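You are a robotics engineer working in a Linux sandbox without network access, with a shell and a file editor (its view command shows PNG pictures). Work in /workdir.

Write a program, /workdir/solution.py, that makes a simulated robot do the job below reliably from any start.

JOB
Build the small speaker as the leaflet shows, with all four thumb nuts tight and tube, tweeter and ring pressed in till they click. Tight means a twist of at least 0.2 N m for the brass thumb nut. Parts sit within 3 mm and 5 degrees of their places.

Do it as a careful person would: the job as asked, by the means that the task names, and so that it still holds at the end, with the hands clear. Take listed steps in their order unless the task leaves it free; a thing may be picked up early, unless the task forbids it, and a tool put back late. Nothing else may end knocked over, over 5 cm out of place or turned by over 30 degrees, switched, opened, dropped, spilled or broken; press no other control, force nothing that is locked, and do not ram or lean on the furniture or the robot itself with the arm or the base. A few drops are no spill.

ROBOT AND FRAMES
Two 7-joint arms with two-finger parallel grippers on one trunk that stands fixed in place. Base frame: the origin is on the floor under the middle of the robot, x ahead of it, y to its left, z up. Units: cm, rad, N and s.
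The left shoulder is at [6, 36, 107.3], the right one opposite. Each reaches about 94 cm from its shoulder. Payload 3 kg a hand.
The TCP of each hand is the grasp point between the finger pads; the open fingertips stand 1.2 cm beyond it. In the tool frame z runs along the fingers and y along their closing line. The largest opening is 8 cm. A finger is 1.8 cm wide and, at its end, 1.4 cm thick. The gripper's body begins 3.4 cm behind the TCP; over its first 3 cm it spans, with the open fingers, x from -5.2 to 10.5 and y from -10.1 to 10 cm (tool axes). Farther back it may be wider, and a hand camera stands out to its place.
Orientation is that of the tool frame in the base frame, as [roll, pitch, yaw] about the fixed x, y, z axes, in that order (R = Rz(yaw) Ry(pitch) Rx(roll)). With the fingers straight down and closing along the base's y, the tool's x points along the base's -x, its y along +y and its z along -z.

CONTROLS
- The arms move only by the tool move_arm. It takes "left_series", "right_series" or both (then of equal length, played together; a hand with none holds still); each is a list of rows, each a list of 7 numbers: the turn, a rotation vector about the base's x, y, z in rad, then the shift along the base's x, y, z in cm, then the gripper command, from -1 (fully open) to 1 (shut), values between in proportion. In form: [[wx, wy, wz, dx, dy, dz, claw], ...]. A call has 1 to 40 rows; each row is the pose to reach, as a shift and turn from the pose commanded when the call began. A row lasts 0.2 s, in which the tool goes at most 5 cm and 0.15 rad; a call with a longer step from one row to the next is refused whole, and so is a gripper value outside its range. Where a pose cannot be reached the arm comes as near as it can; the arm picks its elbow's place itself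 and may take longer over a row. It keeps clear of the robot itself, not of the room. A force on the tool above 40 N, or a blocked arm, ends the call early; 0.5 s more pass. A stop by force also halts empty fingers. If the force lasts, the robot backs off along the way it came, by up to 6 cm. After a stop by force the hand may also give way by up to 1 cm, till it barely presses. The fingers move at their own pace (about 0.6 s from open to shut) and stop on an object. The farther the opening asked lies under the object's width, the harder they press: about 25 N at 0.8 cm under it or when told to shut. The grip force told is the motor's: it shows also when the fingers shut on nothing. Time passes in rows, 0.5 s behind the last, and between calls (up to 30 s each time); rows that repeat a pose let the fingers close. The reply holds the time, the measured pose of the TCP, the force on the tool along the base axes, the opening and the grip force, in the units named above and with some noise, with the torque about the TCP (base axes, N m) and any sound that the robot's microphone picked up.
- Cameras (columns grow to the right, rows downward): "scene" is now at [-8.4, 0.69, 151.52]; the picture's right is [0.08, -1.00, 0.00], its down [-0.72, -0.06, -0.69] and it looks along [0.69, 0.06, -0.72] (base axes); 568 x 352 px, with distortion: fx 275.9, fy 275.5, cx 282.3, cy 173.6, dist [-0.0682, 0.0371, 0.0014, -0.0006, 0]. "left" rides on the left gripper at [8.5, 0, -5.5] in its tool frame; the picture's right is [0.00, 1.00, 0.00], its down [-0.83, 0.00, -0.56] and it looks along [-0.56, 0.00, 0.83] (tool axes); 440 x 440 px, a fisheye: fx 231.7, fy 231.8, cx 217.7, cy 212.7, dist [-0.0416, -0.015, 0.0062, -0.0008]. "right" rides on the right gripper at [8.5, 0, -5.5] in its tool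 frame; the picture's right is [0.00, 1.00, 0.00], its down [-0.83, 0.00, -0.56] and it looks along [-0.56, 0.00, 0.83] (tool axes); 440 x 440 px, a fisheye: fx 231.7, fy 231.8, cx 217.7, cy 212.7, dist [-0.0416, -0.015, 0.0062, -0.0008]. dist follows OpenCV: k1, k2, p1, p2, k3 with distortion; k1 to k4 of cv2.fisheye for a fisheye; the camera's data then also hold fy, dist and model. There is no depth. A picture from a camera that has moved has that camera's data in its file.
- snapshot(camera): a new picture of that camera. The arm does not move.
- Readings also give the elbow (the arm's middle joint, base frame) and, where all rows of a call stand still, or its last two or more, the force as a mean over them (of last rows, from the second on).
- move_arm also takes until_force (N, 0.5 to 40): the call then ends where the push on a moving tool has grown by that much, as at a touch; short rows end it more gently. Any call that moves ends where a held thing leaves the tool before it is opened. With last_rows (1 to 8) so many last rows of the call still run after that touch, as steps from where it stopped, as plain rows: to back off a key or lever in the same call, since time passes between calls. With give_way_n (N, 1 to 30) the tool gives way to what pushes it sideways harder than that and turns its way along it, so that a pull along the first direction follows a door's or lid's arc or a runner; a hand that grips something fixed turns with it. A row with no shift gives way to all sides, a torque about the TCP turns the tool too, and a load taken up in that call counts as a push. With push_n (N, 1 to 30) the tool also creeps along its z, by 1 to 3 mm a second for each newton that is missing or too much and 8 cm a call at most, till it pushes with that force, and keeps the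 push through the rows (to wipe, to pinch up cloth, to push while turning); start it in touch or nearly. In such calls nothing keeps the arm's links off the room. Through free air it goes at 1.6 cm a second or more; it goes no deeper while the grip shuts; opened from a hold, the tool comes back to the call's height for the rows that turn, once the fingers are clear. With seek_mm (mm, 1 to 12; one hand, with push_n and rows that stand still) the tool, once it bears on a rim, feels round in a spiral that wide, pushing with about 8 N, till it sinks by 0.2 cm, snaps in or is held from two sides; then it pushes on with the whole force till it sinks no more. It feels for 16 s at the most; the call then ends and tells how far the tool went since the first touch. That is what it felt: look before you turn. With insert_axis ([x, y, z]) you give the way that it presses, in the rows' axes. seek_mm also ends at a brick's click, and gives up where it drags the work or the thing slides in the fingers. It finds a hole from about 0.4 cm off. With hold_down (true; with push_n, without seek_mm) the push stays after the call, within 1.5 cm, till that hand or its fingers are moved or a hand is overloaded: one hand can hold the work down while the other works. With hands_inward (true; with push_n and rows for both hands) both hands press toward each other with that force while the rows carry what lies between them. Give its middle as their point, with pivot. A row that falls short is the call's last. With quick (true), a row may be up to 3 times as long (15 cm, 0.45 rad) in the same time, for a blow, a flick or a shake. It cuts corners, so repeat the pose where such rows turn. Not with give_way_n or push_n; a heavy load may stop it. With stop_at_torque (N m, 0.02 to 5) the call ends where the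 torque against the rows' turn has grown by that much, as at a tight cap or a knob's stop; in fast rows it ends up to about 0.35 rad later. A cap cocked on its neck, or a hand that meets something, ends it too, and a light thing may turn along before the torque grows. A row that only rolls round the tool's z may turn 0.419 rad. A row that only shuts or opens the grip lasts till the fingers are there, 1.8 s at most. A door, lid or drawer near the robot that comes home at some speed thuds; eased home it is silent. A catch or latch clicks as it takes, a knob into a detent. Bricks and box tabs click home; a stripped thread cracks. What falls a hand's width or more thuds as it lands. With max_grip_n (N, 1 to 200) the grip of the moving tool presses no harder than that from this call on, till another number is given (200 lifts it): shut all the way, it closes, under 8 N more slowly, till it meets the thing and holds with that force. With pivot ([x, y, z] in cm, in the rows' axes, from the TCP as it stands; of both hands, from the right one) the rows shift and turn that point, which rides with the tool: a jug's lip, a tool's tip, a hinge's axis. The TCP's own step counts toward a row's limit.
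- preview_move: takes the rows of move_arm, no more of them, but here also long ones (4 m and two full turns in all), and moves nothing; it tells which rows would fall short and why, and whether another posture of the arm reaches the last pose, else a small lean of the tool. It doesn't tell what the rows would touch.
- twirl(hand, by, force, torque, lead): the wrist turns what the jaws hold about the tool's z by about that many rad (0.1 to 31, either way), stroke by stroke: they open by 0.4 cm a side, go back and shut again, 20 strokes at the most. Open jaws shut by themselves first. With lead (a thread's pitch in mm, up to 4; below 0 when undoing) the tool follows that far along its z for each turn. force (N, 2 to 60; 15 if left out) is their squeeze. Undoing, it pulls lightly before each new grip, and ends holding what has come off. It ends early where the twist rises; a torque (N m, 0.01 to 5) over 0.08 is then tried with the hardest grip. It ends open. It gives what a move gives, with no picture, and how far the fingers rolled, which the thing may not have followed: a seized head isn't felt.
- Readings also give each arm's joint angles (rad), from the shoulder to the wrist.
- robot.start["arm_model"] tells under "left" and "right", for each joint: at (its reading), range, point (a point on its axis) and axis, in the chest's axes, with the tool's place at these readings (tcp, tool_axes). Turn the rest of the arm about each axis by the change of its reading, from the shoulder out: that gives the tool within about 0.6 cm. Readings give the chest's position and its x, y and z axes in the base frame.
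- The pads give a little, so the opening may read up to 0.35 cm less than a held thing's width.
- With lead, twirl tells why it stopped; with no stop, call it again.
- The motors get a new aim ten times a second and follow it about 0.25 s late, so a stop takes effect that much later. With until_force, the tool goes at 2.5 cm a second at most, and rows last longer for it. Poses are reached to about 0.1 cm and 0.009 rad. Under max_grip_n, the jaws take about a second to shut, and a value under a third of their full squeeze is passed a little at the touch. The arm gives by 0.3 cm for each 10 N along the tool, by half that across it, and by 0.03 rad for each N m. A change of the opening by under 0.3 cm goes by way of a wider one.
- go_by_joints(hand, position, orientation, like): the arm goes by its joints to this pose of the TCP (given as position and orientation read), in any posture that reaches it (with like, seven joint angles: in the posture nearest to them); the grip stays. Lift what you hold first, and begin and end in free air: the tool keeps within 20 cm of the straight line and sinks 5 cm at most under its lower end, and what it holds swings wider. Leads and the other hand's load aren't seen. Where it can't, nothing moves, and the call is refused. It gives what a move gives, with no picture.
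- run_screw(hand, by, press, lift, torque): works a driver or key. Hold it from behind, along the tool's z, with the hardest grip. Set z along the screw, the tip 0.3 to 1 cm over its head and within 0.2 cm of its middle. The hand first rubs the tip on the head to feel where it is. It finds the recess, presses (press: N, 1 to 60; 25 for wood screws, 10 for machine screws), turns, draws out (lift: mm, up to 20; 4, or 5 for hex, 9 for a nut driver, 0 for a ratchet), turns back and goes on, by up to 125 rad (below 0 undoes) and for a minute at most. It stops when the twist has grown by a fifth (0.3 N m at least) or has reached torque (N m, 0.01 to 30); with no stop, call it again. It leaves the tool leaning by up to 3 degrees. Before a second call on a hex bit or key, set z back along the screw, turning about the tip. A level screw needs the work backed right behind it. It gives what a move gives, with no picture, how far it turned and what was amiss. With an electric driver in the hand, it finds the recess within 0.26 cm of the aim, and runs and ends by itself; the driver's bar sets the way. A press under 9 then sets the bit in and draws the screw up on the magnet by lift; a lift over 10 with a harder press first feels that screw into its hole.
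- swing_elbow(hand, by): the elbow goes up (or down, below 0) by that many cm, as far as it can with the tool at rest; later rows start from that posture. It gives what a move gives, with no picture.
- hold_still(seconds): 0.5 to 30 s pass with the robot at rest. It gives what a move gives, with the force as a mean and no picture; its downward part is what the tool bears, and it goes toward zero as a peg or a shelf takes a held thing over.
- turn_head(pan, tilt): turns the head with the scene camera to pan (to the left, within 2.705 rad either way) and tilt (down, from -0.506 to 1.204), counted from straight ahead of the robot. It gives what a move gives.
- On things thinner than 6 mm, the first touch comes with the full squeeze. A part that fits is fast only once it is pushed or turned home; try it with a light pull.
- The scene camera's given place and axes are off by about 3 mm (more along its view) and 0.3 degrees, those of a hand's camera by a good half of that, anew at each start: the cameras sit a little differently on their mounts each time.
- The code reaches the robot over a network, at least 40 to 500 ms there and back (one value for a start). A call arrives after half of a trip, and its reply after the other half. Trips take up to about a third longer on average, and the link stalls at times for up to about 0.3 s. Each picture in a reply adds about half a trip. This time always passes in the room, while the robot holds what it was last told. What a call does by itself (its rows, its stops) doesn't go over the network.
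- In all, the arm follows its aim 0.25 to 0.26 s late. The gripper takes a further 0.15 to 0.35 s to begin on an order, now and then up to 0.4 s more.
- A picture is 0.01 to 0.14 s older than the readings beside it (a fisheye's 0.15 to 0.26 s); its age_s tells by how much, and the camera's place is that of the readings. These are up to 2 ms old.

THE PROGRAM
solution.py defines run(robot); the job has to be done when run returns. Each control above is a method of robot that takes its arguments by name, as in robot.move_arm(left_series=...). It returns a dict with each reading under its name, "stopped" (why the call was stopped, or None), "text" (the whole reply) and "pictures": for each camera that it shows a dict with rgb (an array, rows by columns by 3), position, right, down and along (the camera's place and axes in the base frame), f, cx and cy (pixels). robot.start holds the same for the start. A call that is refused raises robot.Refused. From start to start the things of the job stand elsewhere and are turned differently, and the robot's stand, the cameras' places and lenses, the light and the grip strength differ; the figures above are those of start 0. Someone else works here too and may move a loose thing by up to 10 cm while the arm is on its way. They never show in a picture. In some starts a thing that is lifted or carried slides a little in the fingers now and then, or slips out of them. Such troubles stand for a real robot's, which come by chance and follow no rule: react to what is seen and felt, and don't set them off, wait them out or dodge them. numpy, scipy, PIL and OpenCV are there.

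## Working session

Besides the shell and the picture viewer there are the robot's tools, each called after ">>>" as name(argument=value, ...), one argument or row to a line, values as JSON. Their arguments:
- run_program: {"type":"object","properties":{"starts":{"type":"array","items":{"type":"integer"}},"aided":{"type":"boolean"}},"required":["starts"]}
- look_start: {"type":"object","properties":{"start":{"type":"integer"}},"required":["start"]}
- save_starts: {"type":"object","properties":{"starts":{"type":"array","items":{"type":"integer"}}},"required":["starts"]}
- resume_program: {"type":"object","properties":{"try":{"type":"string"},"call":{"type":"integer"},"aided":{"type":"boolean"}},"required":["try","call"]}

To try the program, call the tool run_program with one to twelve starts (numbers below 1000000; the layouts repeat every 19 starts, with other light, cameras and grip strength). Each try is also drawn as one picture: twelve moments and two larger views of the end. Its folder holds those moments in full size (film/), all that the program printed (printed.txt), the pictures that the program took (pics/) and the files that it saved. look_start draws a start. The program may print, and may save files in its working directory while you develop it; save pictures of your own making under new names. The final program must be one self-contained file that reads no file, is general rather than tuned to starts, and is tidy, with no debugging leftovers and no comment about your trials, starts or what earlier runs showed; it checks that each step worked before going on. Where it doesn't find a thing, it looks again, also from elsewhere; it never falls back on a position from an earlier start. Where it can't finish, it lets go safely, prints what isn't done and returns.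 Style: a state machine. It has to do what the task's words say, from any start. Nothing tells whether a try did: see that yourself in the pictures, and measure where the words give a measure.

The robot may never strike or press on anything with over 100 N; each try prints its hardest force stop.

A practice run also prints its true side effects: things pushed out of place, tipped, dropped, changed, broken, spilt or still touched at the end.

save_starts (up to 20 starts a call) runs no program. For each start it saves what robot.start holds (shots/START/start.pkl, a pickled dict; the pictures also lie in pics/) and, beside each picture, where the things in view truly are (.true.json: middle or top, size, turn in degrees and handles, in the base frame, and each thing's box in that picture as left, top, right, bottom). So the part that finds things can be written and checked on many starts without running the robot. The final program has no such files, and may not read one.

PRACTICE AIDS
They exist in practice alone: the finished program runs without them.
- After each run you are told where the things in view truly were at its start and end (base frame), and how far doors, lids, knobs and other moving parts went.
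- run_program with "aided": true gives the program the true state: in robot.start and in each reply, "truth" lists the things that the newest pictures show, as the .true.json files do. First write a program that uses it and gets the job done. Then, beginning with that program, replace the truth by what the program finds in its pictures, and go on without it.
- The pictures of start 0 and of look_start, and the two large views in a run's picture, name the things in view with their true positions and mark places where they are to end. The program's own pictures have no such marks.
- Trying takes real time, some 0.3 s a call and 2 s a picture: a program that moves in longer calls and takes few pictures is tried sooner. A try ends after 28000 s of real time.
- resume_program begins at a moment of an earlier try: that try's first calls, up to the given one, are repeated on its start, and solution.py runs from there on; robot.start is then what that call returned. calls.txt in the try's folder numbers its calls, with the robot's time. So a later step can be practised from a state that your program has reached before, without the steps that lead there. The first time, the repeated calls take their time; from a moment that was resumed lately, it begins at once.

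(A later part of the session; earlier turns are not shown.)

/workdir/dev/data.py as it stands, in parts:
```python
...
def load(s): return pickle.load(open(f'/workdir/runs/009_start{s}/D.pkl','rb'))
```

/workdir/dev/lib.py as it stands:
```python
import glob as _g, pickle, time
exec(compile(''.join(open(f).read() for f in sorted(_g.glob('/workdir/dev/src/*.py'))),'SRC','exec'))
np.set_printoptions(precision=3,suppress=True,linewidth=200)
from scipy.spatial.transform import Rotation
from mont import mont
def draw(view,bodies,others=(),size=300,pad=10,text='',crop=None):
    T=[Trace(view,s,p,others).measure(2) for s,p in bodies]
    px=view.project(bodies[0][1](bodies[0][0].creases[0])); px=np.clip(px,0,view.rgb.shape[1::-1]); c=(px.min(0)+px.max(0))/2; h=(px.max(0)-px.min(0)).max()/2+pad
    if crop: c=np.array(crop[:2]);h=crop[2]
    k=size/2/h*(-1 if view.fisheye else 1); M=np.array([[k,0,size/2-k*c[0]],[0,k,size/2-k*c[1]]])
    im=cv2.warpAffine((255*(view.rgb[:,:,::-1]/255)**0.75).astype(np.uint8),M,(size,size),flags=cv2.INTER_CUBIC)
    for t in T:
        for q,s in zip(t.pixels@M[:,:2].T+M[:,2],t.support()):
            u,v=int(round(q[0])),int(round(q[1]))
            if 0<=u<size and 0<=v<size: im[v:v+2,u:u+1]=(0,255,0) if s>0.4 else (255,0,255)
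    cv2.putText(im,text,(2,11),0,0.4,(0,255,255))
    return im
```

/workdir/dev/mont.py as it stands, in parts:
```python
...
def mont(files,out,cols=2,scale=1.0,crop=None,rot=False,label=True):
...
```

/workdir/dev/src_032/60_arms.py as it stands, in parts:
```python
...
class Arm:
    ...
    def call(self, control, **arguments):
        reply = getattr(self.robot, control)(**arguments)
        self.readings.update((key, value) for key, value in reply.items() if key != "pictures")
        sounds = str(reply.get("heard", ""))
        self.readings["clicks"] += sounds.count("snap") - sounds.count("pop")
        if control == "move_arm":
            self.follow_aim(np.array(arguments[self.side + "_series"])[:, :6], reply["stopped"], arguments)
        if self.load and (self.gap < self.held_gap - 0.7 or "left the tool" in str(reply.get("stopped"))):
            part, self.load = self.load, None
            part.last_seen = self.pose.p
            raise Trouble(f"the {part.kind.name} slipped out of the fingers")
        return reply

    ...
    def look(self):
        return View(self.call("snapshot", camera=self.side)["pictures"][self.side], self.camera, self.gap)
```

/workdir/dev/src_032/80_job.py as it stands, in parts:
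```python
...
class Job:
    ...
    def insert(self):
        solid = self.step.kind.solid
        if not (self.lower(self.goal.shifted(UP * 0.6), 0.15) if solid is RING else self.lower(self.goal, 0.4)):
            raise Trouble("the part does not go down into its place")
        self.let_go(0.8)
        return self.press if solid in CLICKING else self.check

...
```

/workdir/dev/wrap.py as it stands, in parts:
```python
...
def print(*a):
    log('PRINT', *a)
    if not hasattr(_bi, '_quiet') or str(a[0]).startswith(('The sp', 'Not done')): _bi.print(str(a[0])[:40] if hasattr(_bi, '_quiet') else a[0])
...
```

View /tmp/m.png

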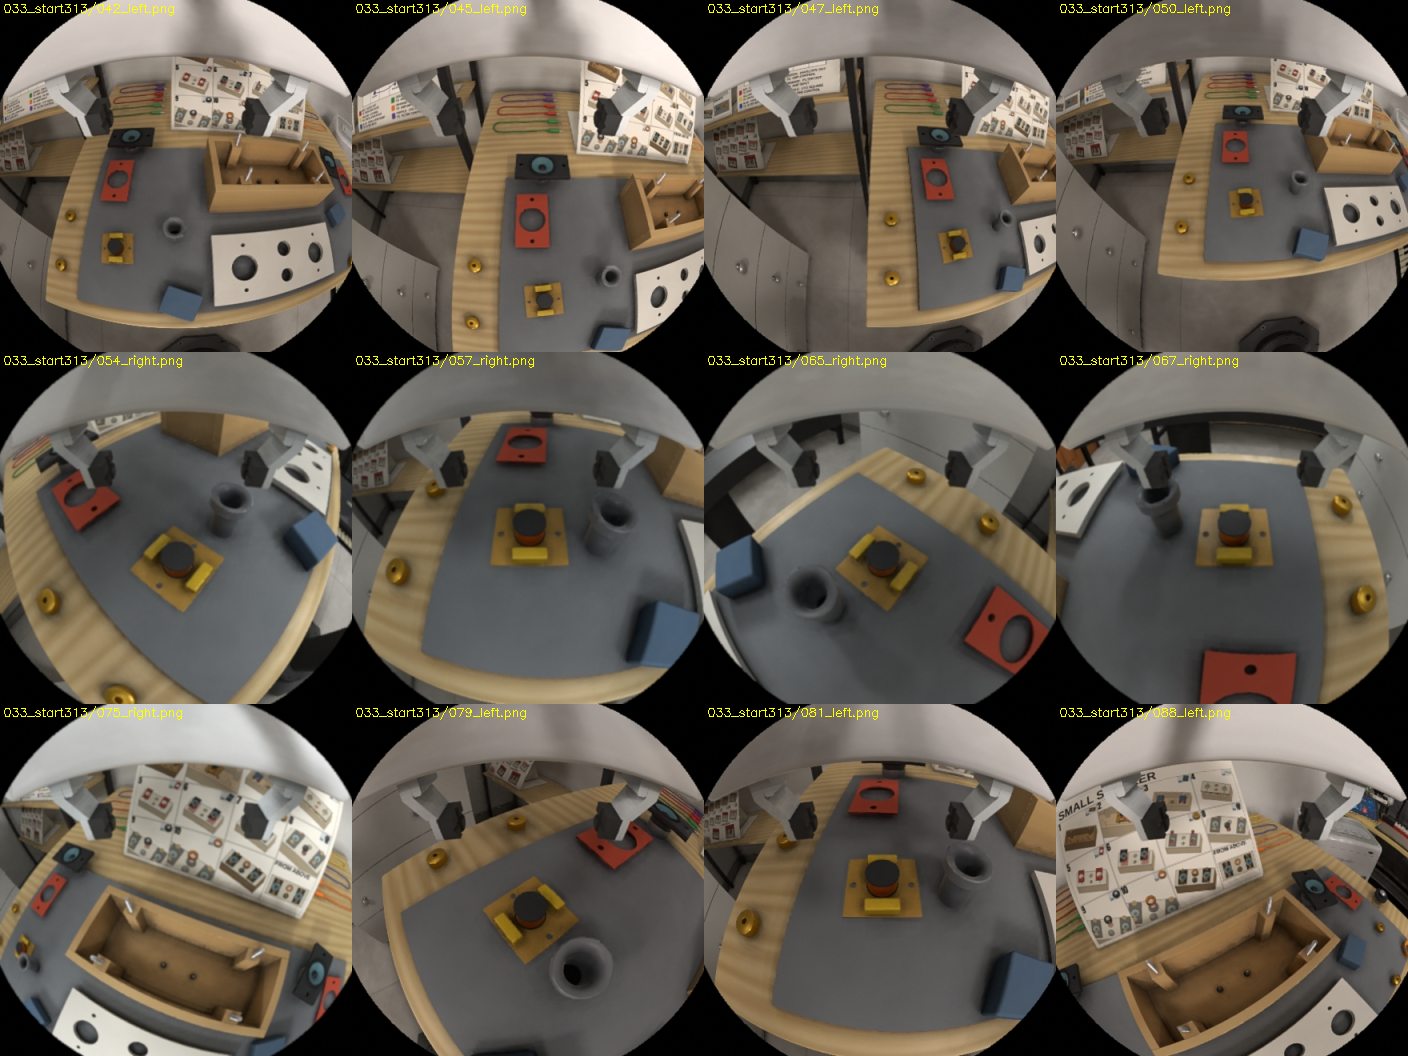

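```bash
cd /workdir; python - <<'E'
import glob,sys,json; sys.path.insert(0,'/workdir/dev')
from mont import mont
fs=sorted(glob.glob('runs/033_start5002/pics/*.png'))
print(' '.join('%d:%s%s'%(k,f.split('/')[-1][:5],[round(x) for x in json.load(open(f[:-3]+'json'))['position']]) for k,f in enumerate(fs) if k>45))
fs=sorted(glob.glob('runs/033_start317/pics/*.png'))
print(' '.join('%d:%s%s'%(k,f.split('/')[-1][:5],[round(x) for x in json.load(open(f[:-3]+'json'))['position']]) for k,f in enumerate(fs) if k>85))
E
tail -75 runs/033_start317/calls.txt | tr '\n' ';' | sed 's/move_arm/m/g; s/snapshot/S/g'
```

```text
46:177_r[76, -11, 96] 47:179_r[81, -32, 91] 48:181_r[81, -35, 89] 49:186_r[81, -35, 85] 50:192_r[78, -32, 87] 51:194_r[73, -37, 86] 52:202_r[68, -14, 92] 53:212_r[71, -14, 96] 54:215_l[77, 23, 87] 55:217_l[73, 28, 86] 56:225_l[67, 3, 92] 57:234_l[68, 4, 95] 58:238_r[73, -27, 95] 59:240_r[74, -31, 95] 60:242_r[71, -14, 93] 61:250_r[70, -10, 95] 62:252_r[80, -31, 91] 63:255_r[83, -25, 88] 64:260_r[84, -25, 86] 65:268_r[70, -10, 93] 66:275_r[70, -17, 95] 67:279_l[78, 12, 90] 68:281_l[73, 16, 89] 69:288_l[67, 0, 94] 70:295_l[67, 1, 96] 71:298_r[62, -34, 92] 72:300_r[69, -25, 88] 73:303_r[60, -37, 86] 74:310_r[63, -32, 91] 75:313_r[58, -39, 83] 76:321_r[68, -11, 102] 77:324_r[65, -33, 95] 78:326_r[65, -37, 95] 79:328_r[48, -24, 91] 80:330_r[44, -29, 88] 81:333_r[68, -11, 102] 82:335_r[49, -28, 94] 83:337_r[50, -31, 94] 84:340_r[63, -31, 103] 85:342_r[73, -44, 103] 86:344_r[64, -55, 103] 87:346_r[55, -44, 103] 88:348_r[55, -18, 103] 89:350_r[75, -22, 103] 90:353_r[64, -32, 91] 91:356_r[63, -38, 89] 92:361_r[62, -38, 86] 93:367_r[70, -17, 93] 94:375_r[70, -10, 95] 95:378_r[59, -27, 91] 96:380_r[56, -24, 88] 97:383_r[57, -39, 88] 98:388_r[57, -39, 85] 99:395_r[58, -34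, 92] 100:397_r[66, -25, 88] 101:400_r[59, -41, 87] 102:405_r[59, -41, 84] 103:413_r[59, -29, 92] 104:415_r[56, -26, 88] 105:418_r[57, -40, 89] 106:423_r[57, -41, 86] 107:430_r[61, -34, 92] 108:432_r[69, -25, 88] 109:436_r[63, -38, 88] 110:441_r[62, -39, 86] 111:447_r[57, -33, 92] 112:449_r[64, -23, 88] 113:452_r[59, -41, 87] 114:457_r[58, -40, 84] 115:465_r[54, -36, 92] 116:467_r[61, -46, 88] 117:470_r[68, -5, 102] 118:472_r[56, -33, 95] 119:474_r[57, -37, 95] 120:476_r[61, -30, 91] 121:479_r[55, -33, 89] 122:485_r[55, -32, 86] 123:492_r[62, -34, 92] 124:494_r[69, -25, 88] 125:497_r[63, -38, 88] 126:502_r[62, -38, 86] 127:509_r[57, -33, 92] 128:511_r[64, -23, 88] 129:514_r[59, -38, 89] 130:519_r[59, -39, 85] 131:526_r[61, -34, 92] 132:528_r[69, -25, 88] 133:531_r[68, -5, 102] 134:533_r[64, -34, 95] 135:536_r[64, -38, 95]
86:446_l[67, 35, 86] 87:448_l[71, 36, 86] 88:456_l[74, 6, 93] 89:487_l[70, 16, 99] 90:489_l[50, 39, 90] 91:491_l[46, 43, 89] 92:498_l[60, 6, 94] 93:506_l[63, 6, 97] 94:509_r[60, -34, 90] 95:511_r[66, -34, 89] 96:516_r[65, -33, 87] 97:523_l[49, -21, 91] 98:525_l[50, -15, 88] 99:533_l[65, 6, 93] 100:544_l[68, 6, 98] 101:546_l[63, 15, 94] 102:553_l[63, 13, 96] 103:556_r[60, -20, 87] 104:559_r[57, -27, 85] 105:585_r[64, -6, 112]
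461 1166.9 s m;462 1167.5 s S;463 1172.7 s m;464 1175.2 s m;465 1176.8 s m;466 1178.5 s m;467 1183.4 s m;468 1189.3 s m;469 1189.8 s S;470 1193.2 s m;471 1193.8 s S;472 1196.0 s m;473 1198.4 s m;474 1200.5 s m;475 1202.0 s m;476 1205.6 s m;477 1207.4 s m;478 1207.9 s S;479 1209.6 s m;480 1212.4 s m;481 1214.1 s m;482 1215.6 s m;483 1217.2 s m;484 1219.4 s m;485 1222.0 s m;486 1223.8 s m;487 1225.0 s m;488 1227.3 s m;489 1227.9 s S;490 1231.4 s m;491 1232.0 s S;492 1234.0 s m;493 1236.1 s m;494 1238.2 s m;495 1240.1 s m;496 1242.5 s m;497 1244.7 s m;498 1245.2 s S;499 1250.1 s m;500 1254.4 s m;501 1254.9 s S;502 1258.6 s m;503 1259.0 s S;504 1261.6 s m;505 1263.8 s m;506 1265.9 s m;507 1267.4 s m;508 1270.8 s m;509 1272.3 s m;510 1273.7 s m;511 1275.3 s m;512 1276.7 s m;513 1278.3 s m;514 1279.7 s m;515 1281.1 s m;516 1282.5 s m;517 1284.2 s m;518 1285.4 s m;519 1287.0 s m;520 1288.5 s m;521 1289.9 s m;522 1291.0 s m;523 1292.4 s m;524 1293.8 s m;525 1295.2 s m;526 1296.3 s m;527 1297.7 s m;528 1298.9 s m;529 1299.5 s S;530 1303.8 s m;531 1306.4 s m;532 1307.9 s m;533 1309.7 s m;534 1311.1 s m;535 1314.9 s m;
```

View /workdir/runs/033_start317/film.png

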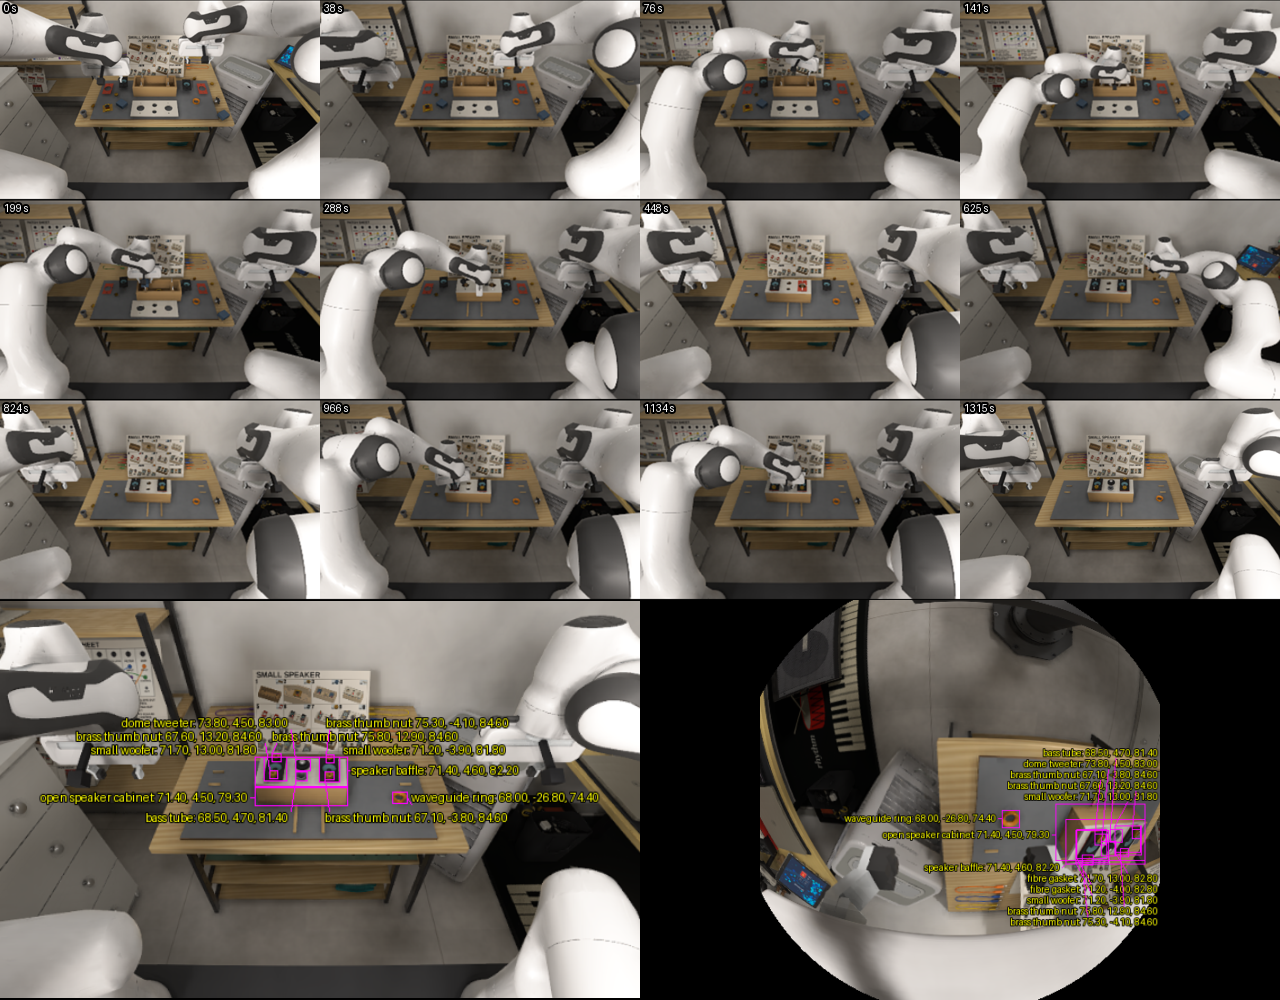

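```bash
cd /workdir; python - <<'E'
import glob,sys,json; sys.path.insert(0,'/workdir/dev')
from mont import mont
fs=sorted(glob.glob('runs/033_start5002/pics/*.png'))
mont([fs[k] for k in (47,49,58,59,62,71,72,73,74,75,77,78,79,80,82,90,92,93,94,95,96,98,99,100)],'/tmp/m.png',6,0.6,rot=True,crop=(10,0,430,360))
mont([fs[k] for k in (102,103,104,106,107,108,110,111,112,114,115,116,118,120,122,123,124,126,127,128,130,131,132,134)],'/tmp/e.png',6,0.6,rot=True,crop=(10,0,430,360))
E
```

```text
(no output)
```

View /tmp/m.png

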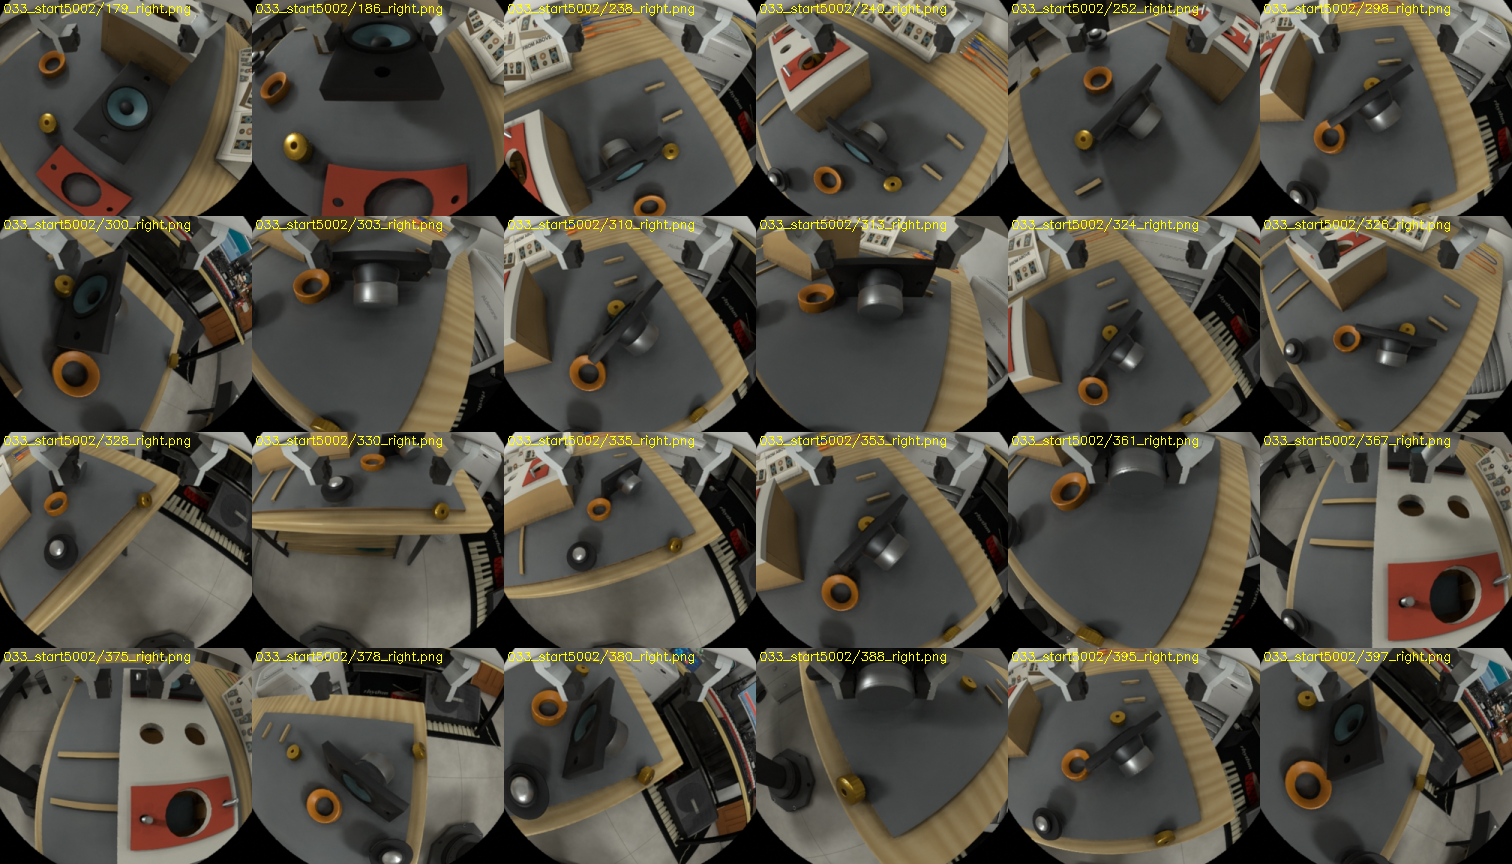

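View /tmp/e.png

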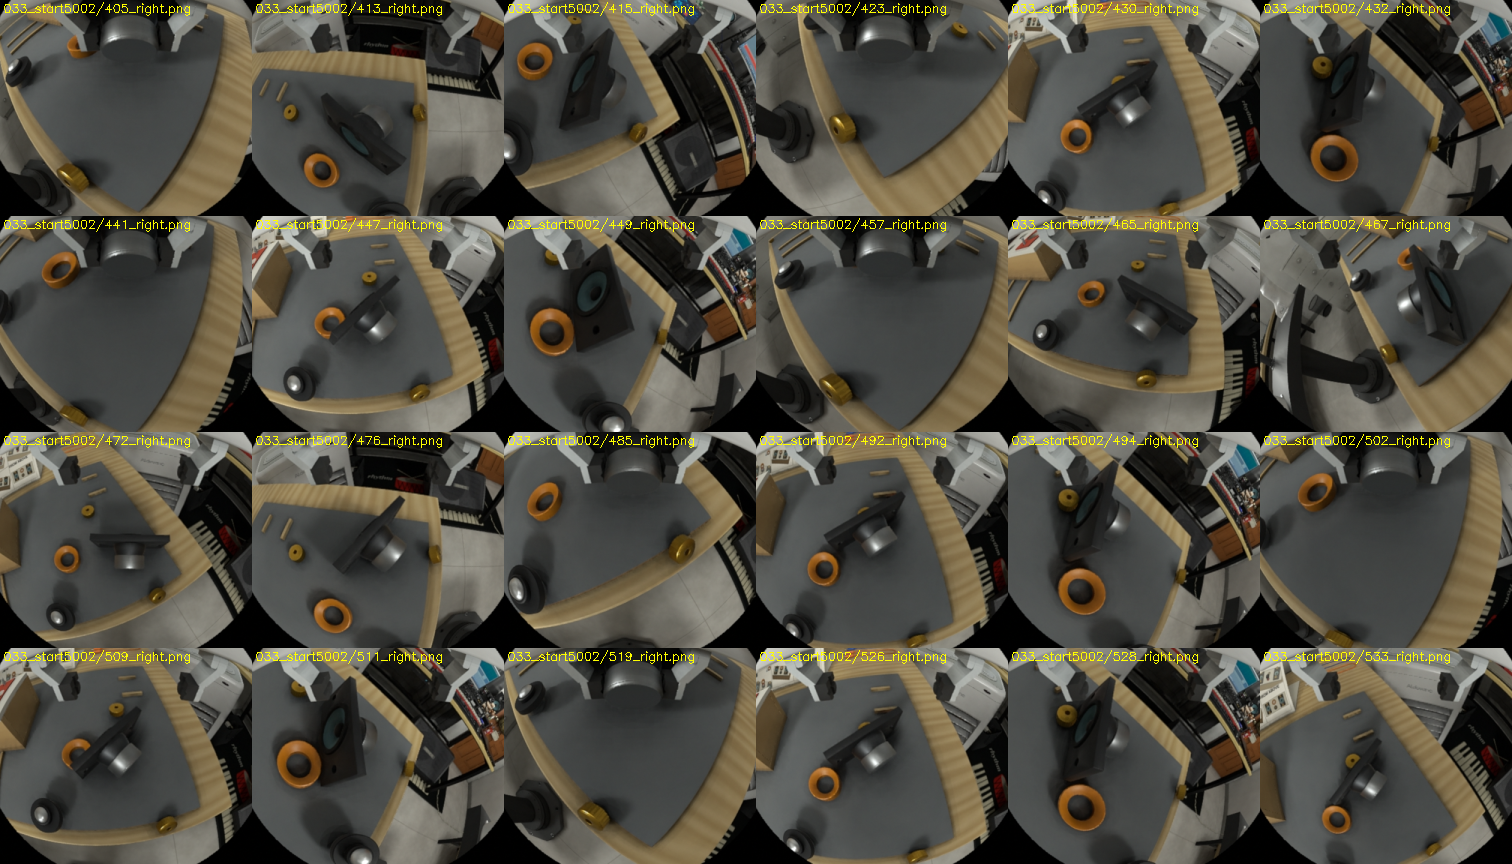

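```bash
cd /workdir; grep -l -E "sight True woofer .* tilt[4-9][0-9]" runs/0*/log.txt; for f in $(grep -l -E "sight True woofer .* tilt[4-9][0-9]" runs/03*/log.txt); do echo $f; grep -E "sight True woofer|load woofer|grasp.*woofer|PRINT" $f | cut -c1-170 | head -24; done; cat dev/rec.py; cat dev/t_plan.py
```

```text
runs/025_start1/log.txt
"""Load what wrap.py recorded: R=records(folder); job,view=restore(R,pic)"""
from lib import *
def records(d):
    R={}
    with open(d+'/rec.pkl','rb') as f:
        while True:
            try: r=pickle.load(f); R[r['pic']]=r
            except Exception: return R
def P_(x): return None if x is None else Pose(*x)
class _Rob: start={s+k:[0,0,0] for s in ("left","right") for k in ("_position","_orientation")}
def restore(R,pic):
    r=R[pic]; j=Job(_Rob()); b=j.bench; b.mat=P_(r['mat']); b.cabinet=P_(r['cabinet'])
    for s,d in zip(b.steps,r['done']): s.done=d
    b.parts=[]
    for n,p in r['parts']: q=Part(KINDS[n]); q.pose=P_(p); b.parts.append(q)
    j.part=None if r['part'] is None else b.parts[r['part']]; j.step=next((s for s in b.steps if not s.done),None)
    for a in j.arms:
        d=r['arms'][a.side]; a.camera.seat=P_(d['seat']); a.camera.white=d['white']; P=P_(d['pose']); Rm=P.R
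        j.readings.update({a.side+'_position':P.p,a.side+'_orientation':[math.atan2(Rm[2,1],Rm[2,2]),-math.asin(Rm[2,0]),P.yaw],a.side+'_finger_gap':d['gap']})
        if d['held']: a.held=P_(d['held']); a.load=j.part
        if a.side==r['arm']: j.arm=a
    return j
def view(R,pic,j):
    r=R[pic]; p=dict(r['picture'],rgb=cv2.imdecode(r['png'],1))
    if r['cam']=='scene': return View(p,Camera())
    return View(p,[a for a in j.arms if a.side==r['cam']][0].camera,r['arms'][r['cam']]['gap'])
def truth(R,pic,name): return [t for t in R[pic]['truth'] or [] if name in t['name'].split()]
import re
def sightings(d,name,state='locate'):
    """pic lists of each sight_part of this kind"""
    out=[];last=[]
    for l in open(d+'/log.txt'):
        m=re.match(r'\s+\d+ pic (\d+)',l)
        if m: last.append(int(m[1]))
        if l.startswith('=='): st=l.split()[1]; last=[]
        if 'sight True '+name in l and st==state: out.append(last[:])
    return out
from rec import *
import sys,time
R=records(sys.argv[1]); j=restore(R,int(sys.argv[2]) if sys.argv[2:] else max(R)); t=time.time()
print(j.choose().__name__, time.time()-t)
for g in j.waiting+[j.grasp]:
    if g: print(g.arm.side,g.part.kind.name,g.pose.p,np.round(np.append(*g.arm.lean_and_yaw(g.pose)),2),g.cost,g.shift,g.opening,[b.kind.name for b in g.blockers])
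```

```bash
cd /workdir; cat dev/fake.py; cat dev/rr.sh; cat dev/mk.sh; cat dev/ed.py
```

```text
"""Kinematic stand-in for the robot: catches Python, logic and planning errors. usage: fake.py start [move] [slip]"""
import glob,sys,os,json,pickle
SRC=''.join(open(f).read() for f in sorted(glob.glob('/workdir/dev/src/*.py')))+open('/workdir/dev/wrap.py').read()
fn='/tmp/fake_src_%d.py'%os.getpid(); open(fn,'w').write(SRC); exec(compile(SRC,fn,'exec'))
COL=np.zeros((16,3))
for k,(m,_) in TONES.items(): r=m[0]+m[1]/2; g=m[0]-m[1]/2; COL[k]=np.exp([r,g,g-m[2]])
def topple(S,P):
    g=np.random.default_rng(0).uniform(S.low,S.high,(4000,3)); com=np.array([0,0,g[S.stuff_at(g)>0,2].mean()]); X=S.creases[0]; c=P(com)
    for step in [0.02]*150+[0.004]*60+[0.0005]*30:
        W=P(X); f=W[W[:,2].argmin()]; R=turn(unit(np.cross(UP,P(com)-f))*step); P=Pose(f+R@(P.p-f),R@P.R)
    d=flat(P(com)-c); return P.shifted(-d+d*min(1,1.5/(norm(d)+1e-9)))
class B:
    def __init__(s,name,solid,pose): s.name=name; s.solid=solid; s.pose=pose; s.fixed=False; s.turns=0; s.snapped=False
class Fake:
    class Refused(Exception): pass
    def __init__(s,n,opts):
        s.opts=opts; s.rng=np.random.default_rng(n); n%=19; s.start=pickle.load(open(f'/workdir/shots/{n}/start.pkl','rb')); s.t=0; s.B=[]; T={}
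        for c in ('scene','left','right'):
            for t in json.load(open(f'/workdir/shots/{n}/pics/000_{c}.true.json'))['things']: T[t['name'],tuple(t['centre'])]=t
        for t in T.values():
            k=[k for k in list(KINDS)+['cabinet'] if k in t['name'].split()][0]; S=CABINET if k=='cabinet' else KINDS[k].solid
            R=turn(UP*math.radians(t['yaw']+90)); c=np.array(t['centre'])
            if k=='cabinet': s.mat=B('mat',MAT,standing(c*[1,1,0]+[-7.45,0,73.8]))
            if t['tilt']>1:
                d=c-s.mat.pose.p; e=np.abs(d[:2])-MAT.high[:2]; out=np.eye(3)[e.argmax()]*np.sign(d) if t['tilt']<20 or e.max()>-2 else turn(UP*s.rng.uniform(0,6))@EX
                R=turn(np.cross(UP,out)*math.radians(t['tilt']))@R; P=Pose(c-R@S.middle,R)
            else: P=Pose([*c[:2],t['foot_top_z'][0]],R)
            s.B.append(B(t['name'],S,P))
        s.cab=s.B[0]; s.rd=dict(s.start); s.rd['clicks']=0; s.arm={h:Arm(None,s.rd,h) for h in('left','right')}
        s.P={h:s.arm[h].pose for h in s.arm}; s.gap={h:8.0 for h in s.arm}; s.hold={h:None for h in s.arm}; s.rays={}; s.heard=[]; s.moved=False; s.slips=0
    def reply(s,stopped=None):
        r={'t':s.t,'stopped':stopped,'text':'','pictures':{}}
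        for h,P in s.P.items():
            R=P.R; r.update({h+'_position':P.p.round(2).tolist(),h+'_orientation':[math.atan2(R[2,1],R[2,2]),-math.asin(R[2,0]),P.yaw],h+'_force':[0,0,0],h+'_ft_torque':[0,0,0],h+'_finger_gap':s.gap[h],h+'_gripper_force':25*bool(s.hold[h]),h+'_joint angles':[0]*6+[s.j7(h)]})
        if s.heard: r['heard']=', '.join(s.heard); s.heard=[]
        return r
    def j7(s,h): a=s.arm[h]; return -wrap(a.lean_and_yaw(s.P[h])[1]-a.middle_yaw(s.P[h].p))
    def floor(s,b):
        "lowest z of b's origin"
        for st in leaflet():
            P=s.cab.pose@st.place
            if st.kind.solid is b.solid and norm(flat(P.p-b.pose.p))<0.3 and b.pose.tilt<0.3: return P.p[2]+(0.6*max(0,1-b.turns/40) if b.solid is NUT else 0),P
        pts=b.pose(b.solid.creases[0]); return b.pose.p[2]+(Terrain(s.mat.pose,[(o.solid,o.pose) for o in s.B if o is not b]).height(pts)-pts[:,2]).max(),None
    def drop(s,b):
        if b.pose.tilt>0.3: b.pose=topple(b.solid,b.pose)
        if b.pose.tilt<0.3: b.pose=b.pose.levelled()
        if b.pose.tilt>3 and b.solid in (PAD,GASKET): b.pose=overturned(b.solid,b.pose).levelled()
        z,P=s.floor(b); b.pose=b.pose.at_height(z)
        if P: b.pose=Pose(P.p,b.pose.R).at_height(z); b.fixed=True
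        if P and b.solid is PAD and 'off' in s.opts: b.pose=b.pose.shifted(s.rng.uniform(-1,1,3)*[0.3,0.7,0]).turned(UP*s.rng.uniform(-0.1,0.1))
    def touching(s,h):
        if s.P[h].p[2]>90: return
        pts=s.P[h](np.vstack([fingers(s.gap[h]+0.2),HAND_BODY]))+UP*0.03
        if pts[:,2].min()<73: return s.mat
        for b in s.B+[s.mat]:
            if s.hold[h] and b is s.hold[h][0]: continue
            q=b.pose.local(pts); q=q[(abs(q-b.solid.middle)<b.solid.high-b.solid.middle).all(1)]
            if len(q) and b.solid.stuff_at(q).any(): return b
    def claw(s,h,o):
        if s.hold[h]:
            if o>s.gap[h]:
                b=s.hold[h][0]; s.hold[h]=None; s.gap[h]=o
                if b is not s.cab and not any(x and x[0] is b for x in s.hold.values()): s.drop(b)
            return
        best=None
        if o<s.gap[h]-0.05:
            g=np.array(list(itertools.product(np.linspace(-.9,.9,7),np.arange(-s.gap[h]/2,s.gap[h]/2,0.04),np.linspace(-.7,1.18,14))))
            for b in s.B:
                if norm(b.pose(b.solid.middle)-s.P[h].p)>b.solid.radius+3: continue
                y=g[b.solid.stuff_at(b.pose.local(s.P[h](g)))>0,1]
                if len(y) and np.ptp(y)>o and (not best or np.ptp(y)>np.ptp(best[1])): best=b,y
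        if not best: s.gap[h]=o; return
        b,y=best; s.gap[h]=float(np.ptp(y))-0.05 if b.solid is not BAFFLE else 1.95
        if not b.fixed and b is not s.cab and b.solid is not BAFFLE: b.pose=b.pose.shifted(s.P[h].R[:,1]*(y.min()+y.max())/2)
        s.hold[h]=b,s.P[h].inverse()@b.pose
    def move_arm(s,until_force=None,push_n=None,seek_mm=None,max_grip_n=None,stop_at_torque=None,**k):
        (key,rows),=k.items(); h=key.split('_')[0]; P0=s.P[h]; last=P0; s.t+=0.8; stop=None
        if not 1<=len(rows)<=40: raise s.Refused('rows')
        Q=[Pose(P0.p+r[3:6],turn(r[:3])@P0.R) for r in rows]
        for P,r in zip(Q,rows):
            if norm(P.p-last.p)>5 or P.angle_to(last)>(0.419 if norm(P.axis-last.axis)<4e-3 and norm(P.p-last.p)<1e-3 else 0.15) or abs(r[6])>1: raise s.Refused('step %s %s'%(norm(P.p-last.p),P.angle_to(last)))
            last=P
        for P,r in zip(Q,rows):
            A=s.P[h]; s.t+=max(0.2,norm(P.p-A.p)/2.5 if until_force else 0); n=max(1,int(norm(P.p-A.p)/(0.1 if until_force else 1.5)))
            if s.arm[h].spare_reach(P)<-0.3: log('   !! beyond reach',s.arm[h].spare_reach(P),P.p); s.warn('reach')
            fl=None
            for i in range(n):
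                was=s.P[h]; s.P[h]=A.toward(P,(i+1)/n); b=s.touching(h)
                if b and s.P[h].p[2]<=was.p[2]+1e-3:
                    log('   !! touch',b.name)
                    if until_force and b.fixed and b.solid in CLICKING and not b.snapped: b.snapped=True; s.heard.append('snap')
                    elif not until_force and not push_n: s.warn('hit '+b.name)
                    if until_force: stop='the force on the tool changed by as much as was asked'
                if s.hold[h] and not stop:
                    b,rel=s.hold[h]; N=s.P[h]@rel
                    if b is s.cab or b.solid in (BAFFLE,WOOFER) and b.fixed and abs(N.p[2]-b.pose.p[2])<0.01:
                        d=N.p-b.pose.p
                        for o in s.B:
                            if o.fixed or o is s.cab: o.pose=o.pose.shifted(d)
                        continue
                    if b.solid is NUT and b.turns>2 and N.p[2]>b.pose.p[2]+0.02: stop='the force on the tool changed by as much as was asked'
                    else:
                        old=b.pose; b.pose=N; b.fixed=False
                        if N.p[2]<90:
                            z,pl=fl=fl if until_force and fl else s.floor(b)
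                            if pl and b.solid is NUT and N.p[2]<z+0.7: b.turns-=wrap(N.yaw-old.yaw)
                            if N.p[2]<z-0.02 and N.p[2]<=old.p[2]+1e-3 and not (pl and b.turns):
                                if until_force: stop='the force on the tool changed by as much as was asked'; b.pose=old
                                else: log('   !! load hits'); s.warn('load hit')
                                if pl and b.solid in(TUBE,TWEETER) and not b.snapped: b.snapped=True; s.heard.append('snap')
                if stop: s.P[h]=was; break
            if stop_at_torque and s.hold[h] and s.hold[h][0].turns>40: stop='the torque grew'
            if push_n and not s.hold[h]:
                for b in s.B:
                    if b.solid is PAD and norm(b.pose.p+UP*3.7-A.p)<2.2: b.pose=(P@A.inverse()@b.pose).at_height(b.pose.p[2]); b.fixed=True
            if stop: break
            if abs(s.j7(h))>2.87 and P.axis[2]<-0.55 and s.P[h].p[2]<92: log('   !! j7',s.j7(h)); s.warn('j7')
            s.claw(h,(1-r[6])*4)
            if 'slip' in s.opts and s.hold[h] and norm(flat(P.p-A.p))>1.5 and s.slips<2 and s.rng.random()<0.015:
                s.slips+=1; b=s.hold[h][0]; s.hold[h]=None; s.gap[h]=0; s.drop(b); log('   !! SLIP',b.name,b.pose.p); stop='the held thing left the tool'; break
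            if 'move' in s.opts and not s.hold[h]:
                for b in s.B[1:]:
                    if not b.fixed and b.solid not in(BAFFLE,GASKET) and norm(b.pose.p-P.p)<14 and s.moved<2 and s.rng.random()<0.004:
                        s.moved+=1; b.pose=b.pose.shifted(turn(UP*s.rng.uniform(0,6))@EX*s.rng.uniform(3,10)); s.drop(b); log('   !! MOVED',b.name,b.pose.p)
        return s.reply(stop)
    W=[]
    def warn(s,w):
        if w not in s.W: s.W.append(w)
    def twirl(s,hand,by,**k):
        s.claw(hand,0); s.t+=15
        if not s.hold[hand]: return s.reply('the grip shut on nothing')
        b=s.hold[hand][0]; b.turns+=by; s.claw(hand,s.gap[hand]+0.8); return s.reply('the twist at the wrist rose to the torque asked for' if b.turns>40 else None)
    def turn_head(s,**k): return s.reply()
    def hold_still(s,**k): return s.reply()
    def snapshot(s,camera):
        p=dict(s.start['pictures'][camera]); s.t+=0.4
        if camera!='scene': C=s.P[camera]@CAMERA_MOUNT; p.update(position=C.p,right=C.R[:,0],down=C.R[:,1],along=C.R[:,2])
        v=View(p,Camera()); H,W=v.rgb.shape[:2]
        if camera not in s.rays: s.rays[camera]=v._own_rays(np.stack(np.meshgrid(np.arange(W),np.arange(H)),-1).reshape(-1,2)+s.rng.uniform(-.25,.25,(H*W,2)))
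        r=s.rays[camera]@v.pose.R.T; e=v.pose.p; D=np.where(r[:,2]<-0.05,(73-e[2])/r[:,2],1e3); S=np.full(len(r),PINE)
        for b in s.B+[s.mat]:
            m=b.pose(b.solid.middle)-e; a=r@m; i=np.nonzero(m@m-a*a<b.solid.radius**2)[0]
            o=b.pose.local(e); q=r[i]@b.pose.R; t0=(b.solid.low-o)/(q+1e-12); t1=(b.solid.high-o)/(q+1e-12); i=i[np.minimum(t0,t1).max(1)<np.minimum(np.maximum(t0,t1).min(1),D[i])]
            for j in np.array_split(i,len(i)//8000+1) if len(i) else ():
                d,st=b.solid.cast(o,r[j]@b.pose.R); k=d<D[j]; D[j[k]]=d[k]; S[j[k]]=st[k]
        X=(r*D[:,None]).reshape(H,W,3).astype(np.float32); nz=unit(np.cross(np.gradient(X,axis=0),np.gradient(X,axis=1)))
        sh=0.85+0.2*abs(nz[...,2:])+0.08*nz[...,:1]+0.05*nz[...,1:2]
        p['rgb']=np.clip(cv2.GaussianBlur(COL[S].reshape(H,W,3)*sh-12,(0,0),0.6),0,255).astype(np.uint8)
        T=[dict(name=b.name,centre=b.pose(b.solid.middle).round(2),tilt=round(math.degrees(b.pose.tilt)),yaw=math.degrees(b.pose.yaw)-90) for b in s.B]
        return {'pictures':{camera:p},'stopped':None,'text':'','truth':T}
if __name__=='__main__':
    n=int(sys.argv[1]); d=f'/tmp/fake/{n}'; os.makedirs(d,exist_ok=True); os.chdir(d); f=Fake(n,sys.argv[2:]); _bi.print('--',n); run(f); _bi.print(n,'warn',f.W,'loose',[b.name for b in f.B[1:] if not b.fixed]); os.remove(fn)
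#!/bin/bash
export OMP_NUM_THREADS=1; cd /workdir/dev; a=$1; b=$2; shift; shift; m=$(( (a+b)/2 ))
(timeout 560 python t_right.py $a $m $* > /tmp/r1.txt 2>&1 &  timeout 560 python t_right.py $m $b $* > /tmp/r2.txt 2>&1; wait); cat /tmp/r1.txt /tmp/r2.txt | cut -c1-300 | sort -k2,2 > /tmp/r.txt
grep -E " ok +sd[0-2] +t " /tmp/r.txt | awk '{print $2 "@" substr($3,5) $5}' | sort | uniq -c | awk '{printf "%s*%s ",$2,$1}'; echo; grep -vE " ok +sd[0-2] +t " /tmp/r.txt
#!/bin/bash
# experiment build: mk.sh script.py
cd /workdir/dev; cat src/[1-6]*.py xlib.py $1 > ../solution.py
import glob
def sub(a,b,n=1):
    hit=[f for f in glob.glob('/workdir/dev/src/*.py') if a in open(f).read()]
    assert len(hit)>=1,('NOT FOUND',a[:70])
    tot=sum(open(f).read().count(a) for f in hit); assert n==0 or tot==n,('COUNT',tot,a[:70])
    for f in hit: s=open(f).read().replace(a,b); open(f,'w').write(s)
def span(a,z,b):
    hit=[f for f in glob.glob('/workdir/dev/src/*.py') if a in open(f).read()]
    assert len(hit)==1,('FILES',hit,a[:70]); s=open(hit[0]).read(); assert s.count(a)==1,('MANY',a[:70])
    i=s.index(a); j=s.index(z,i+len(a)) if z else len(s); open(hit[0],'w').write(s[:i]+b+s[j:])
```

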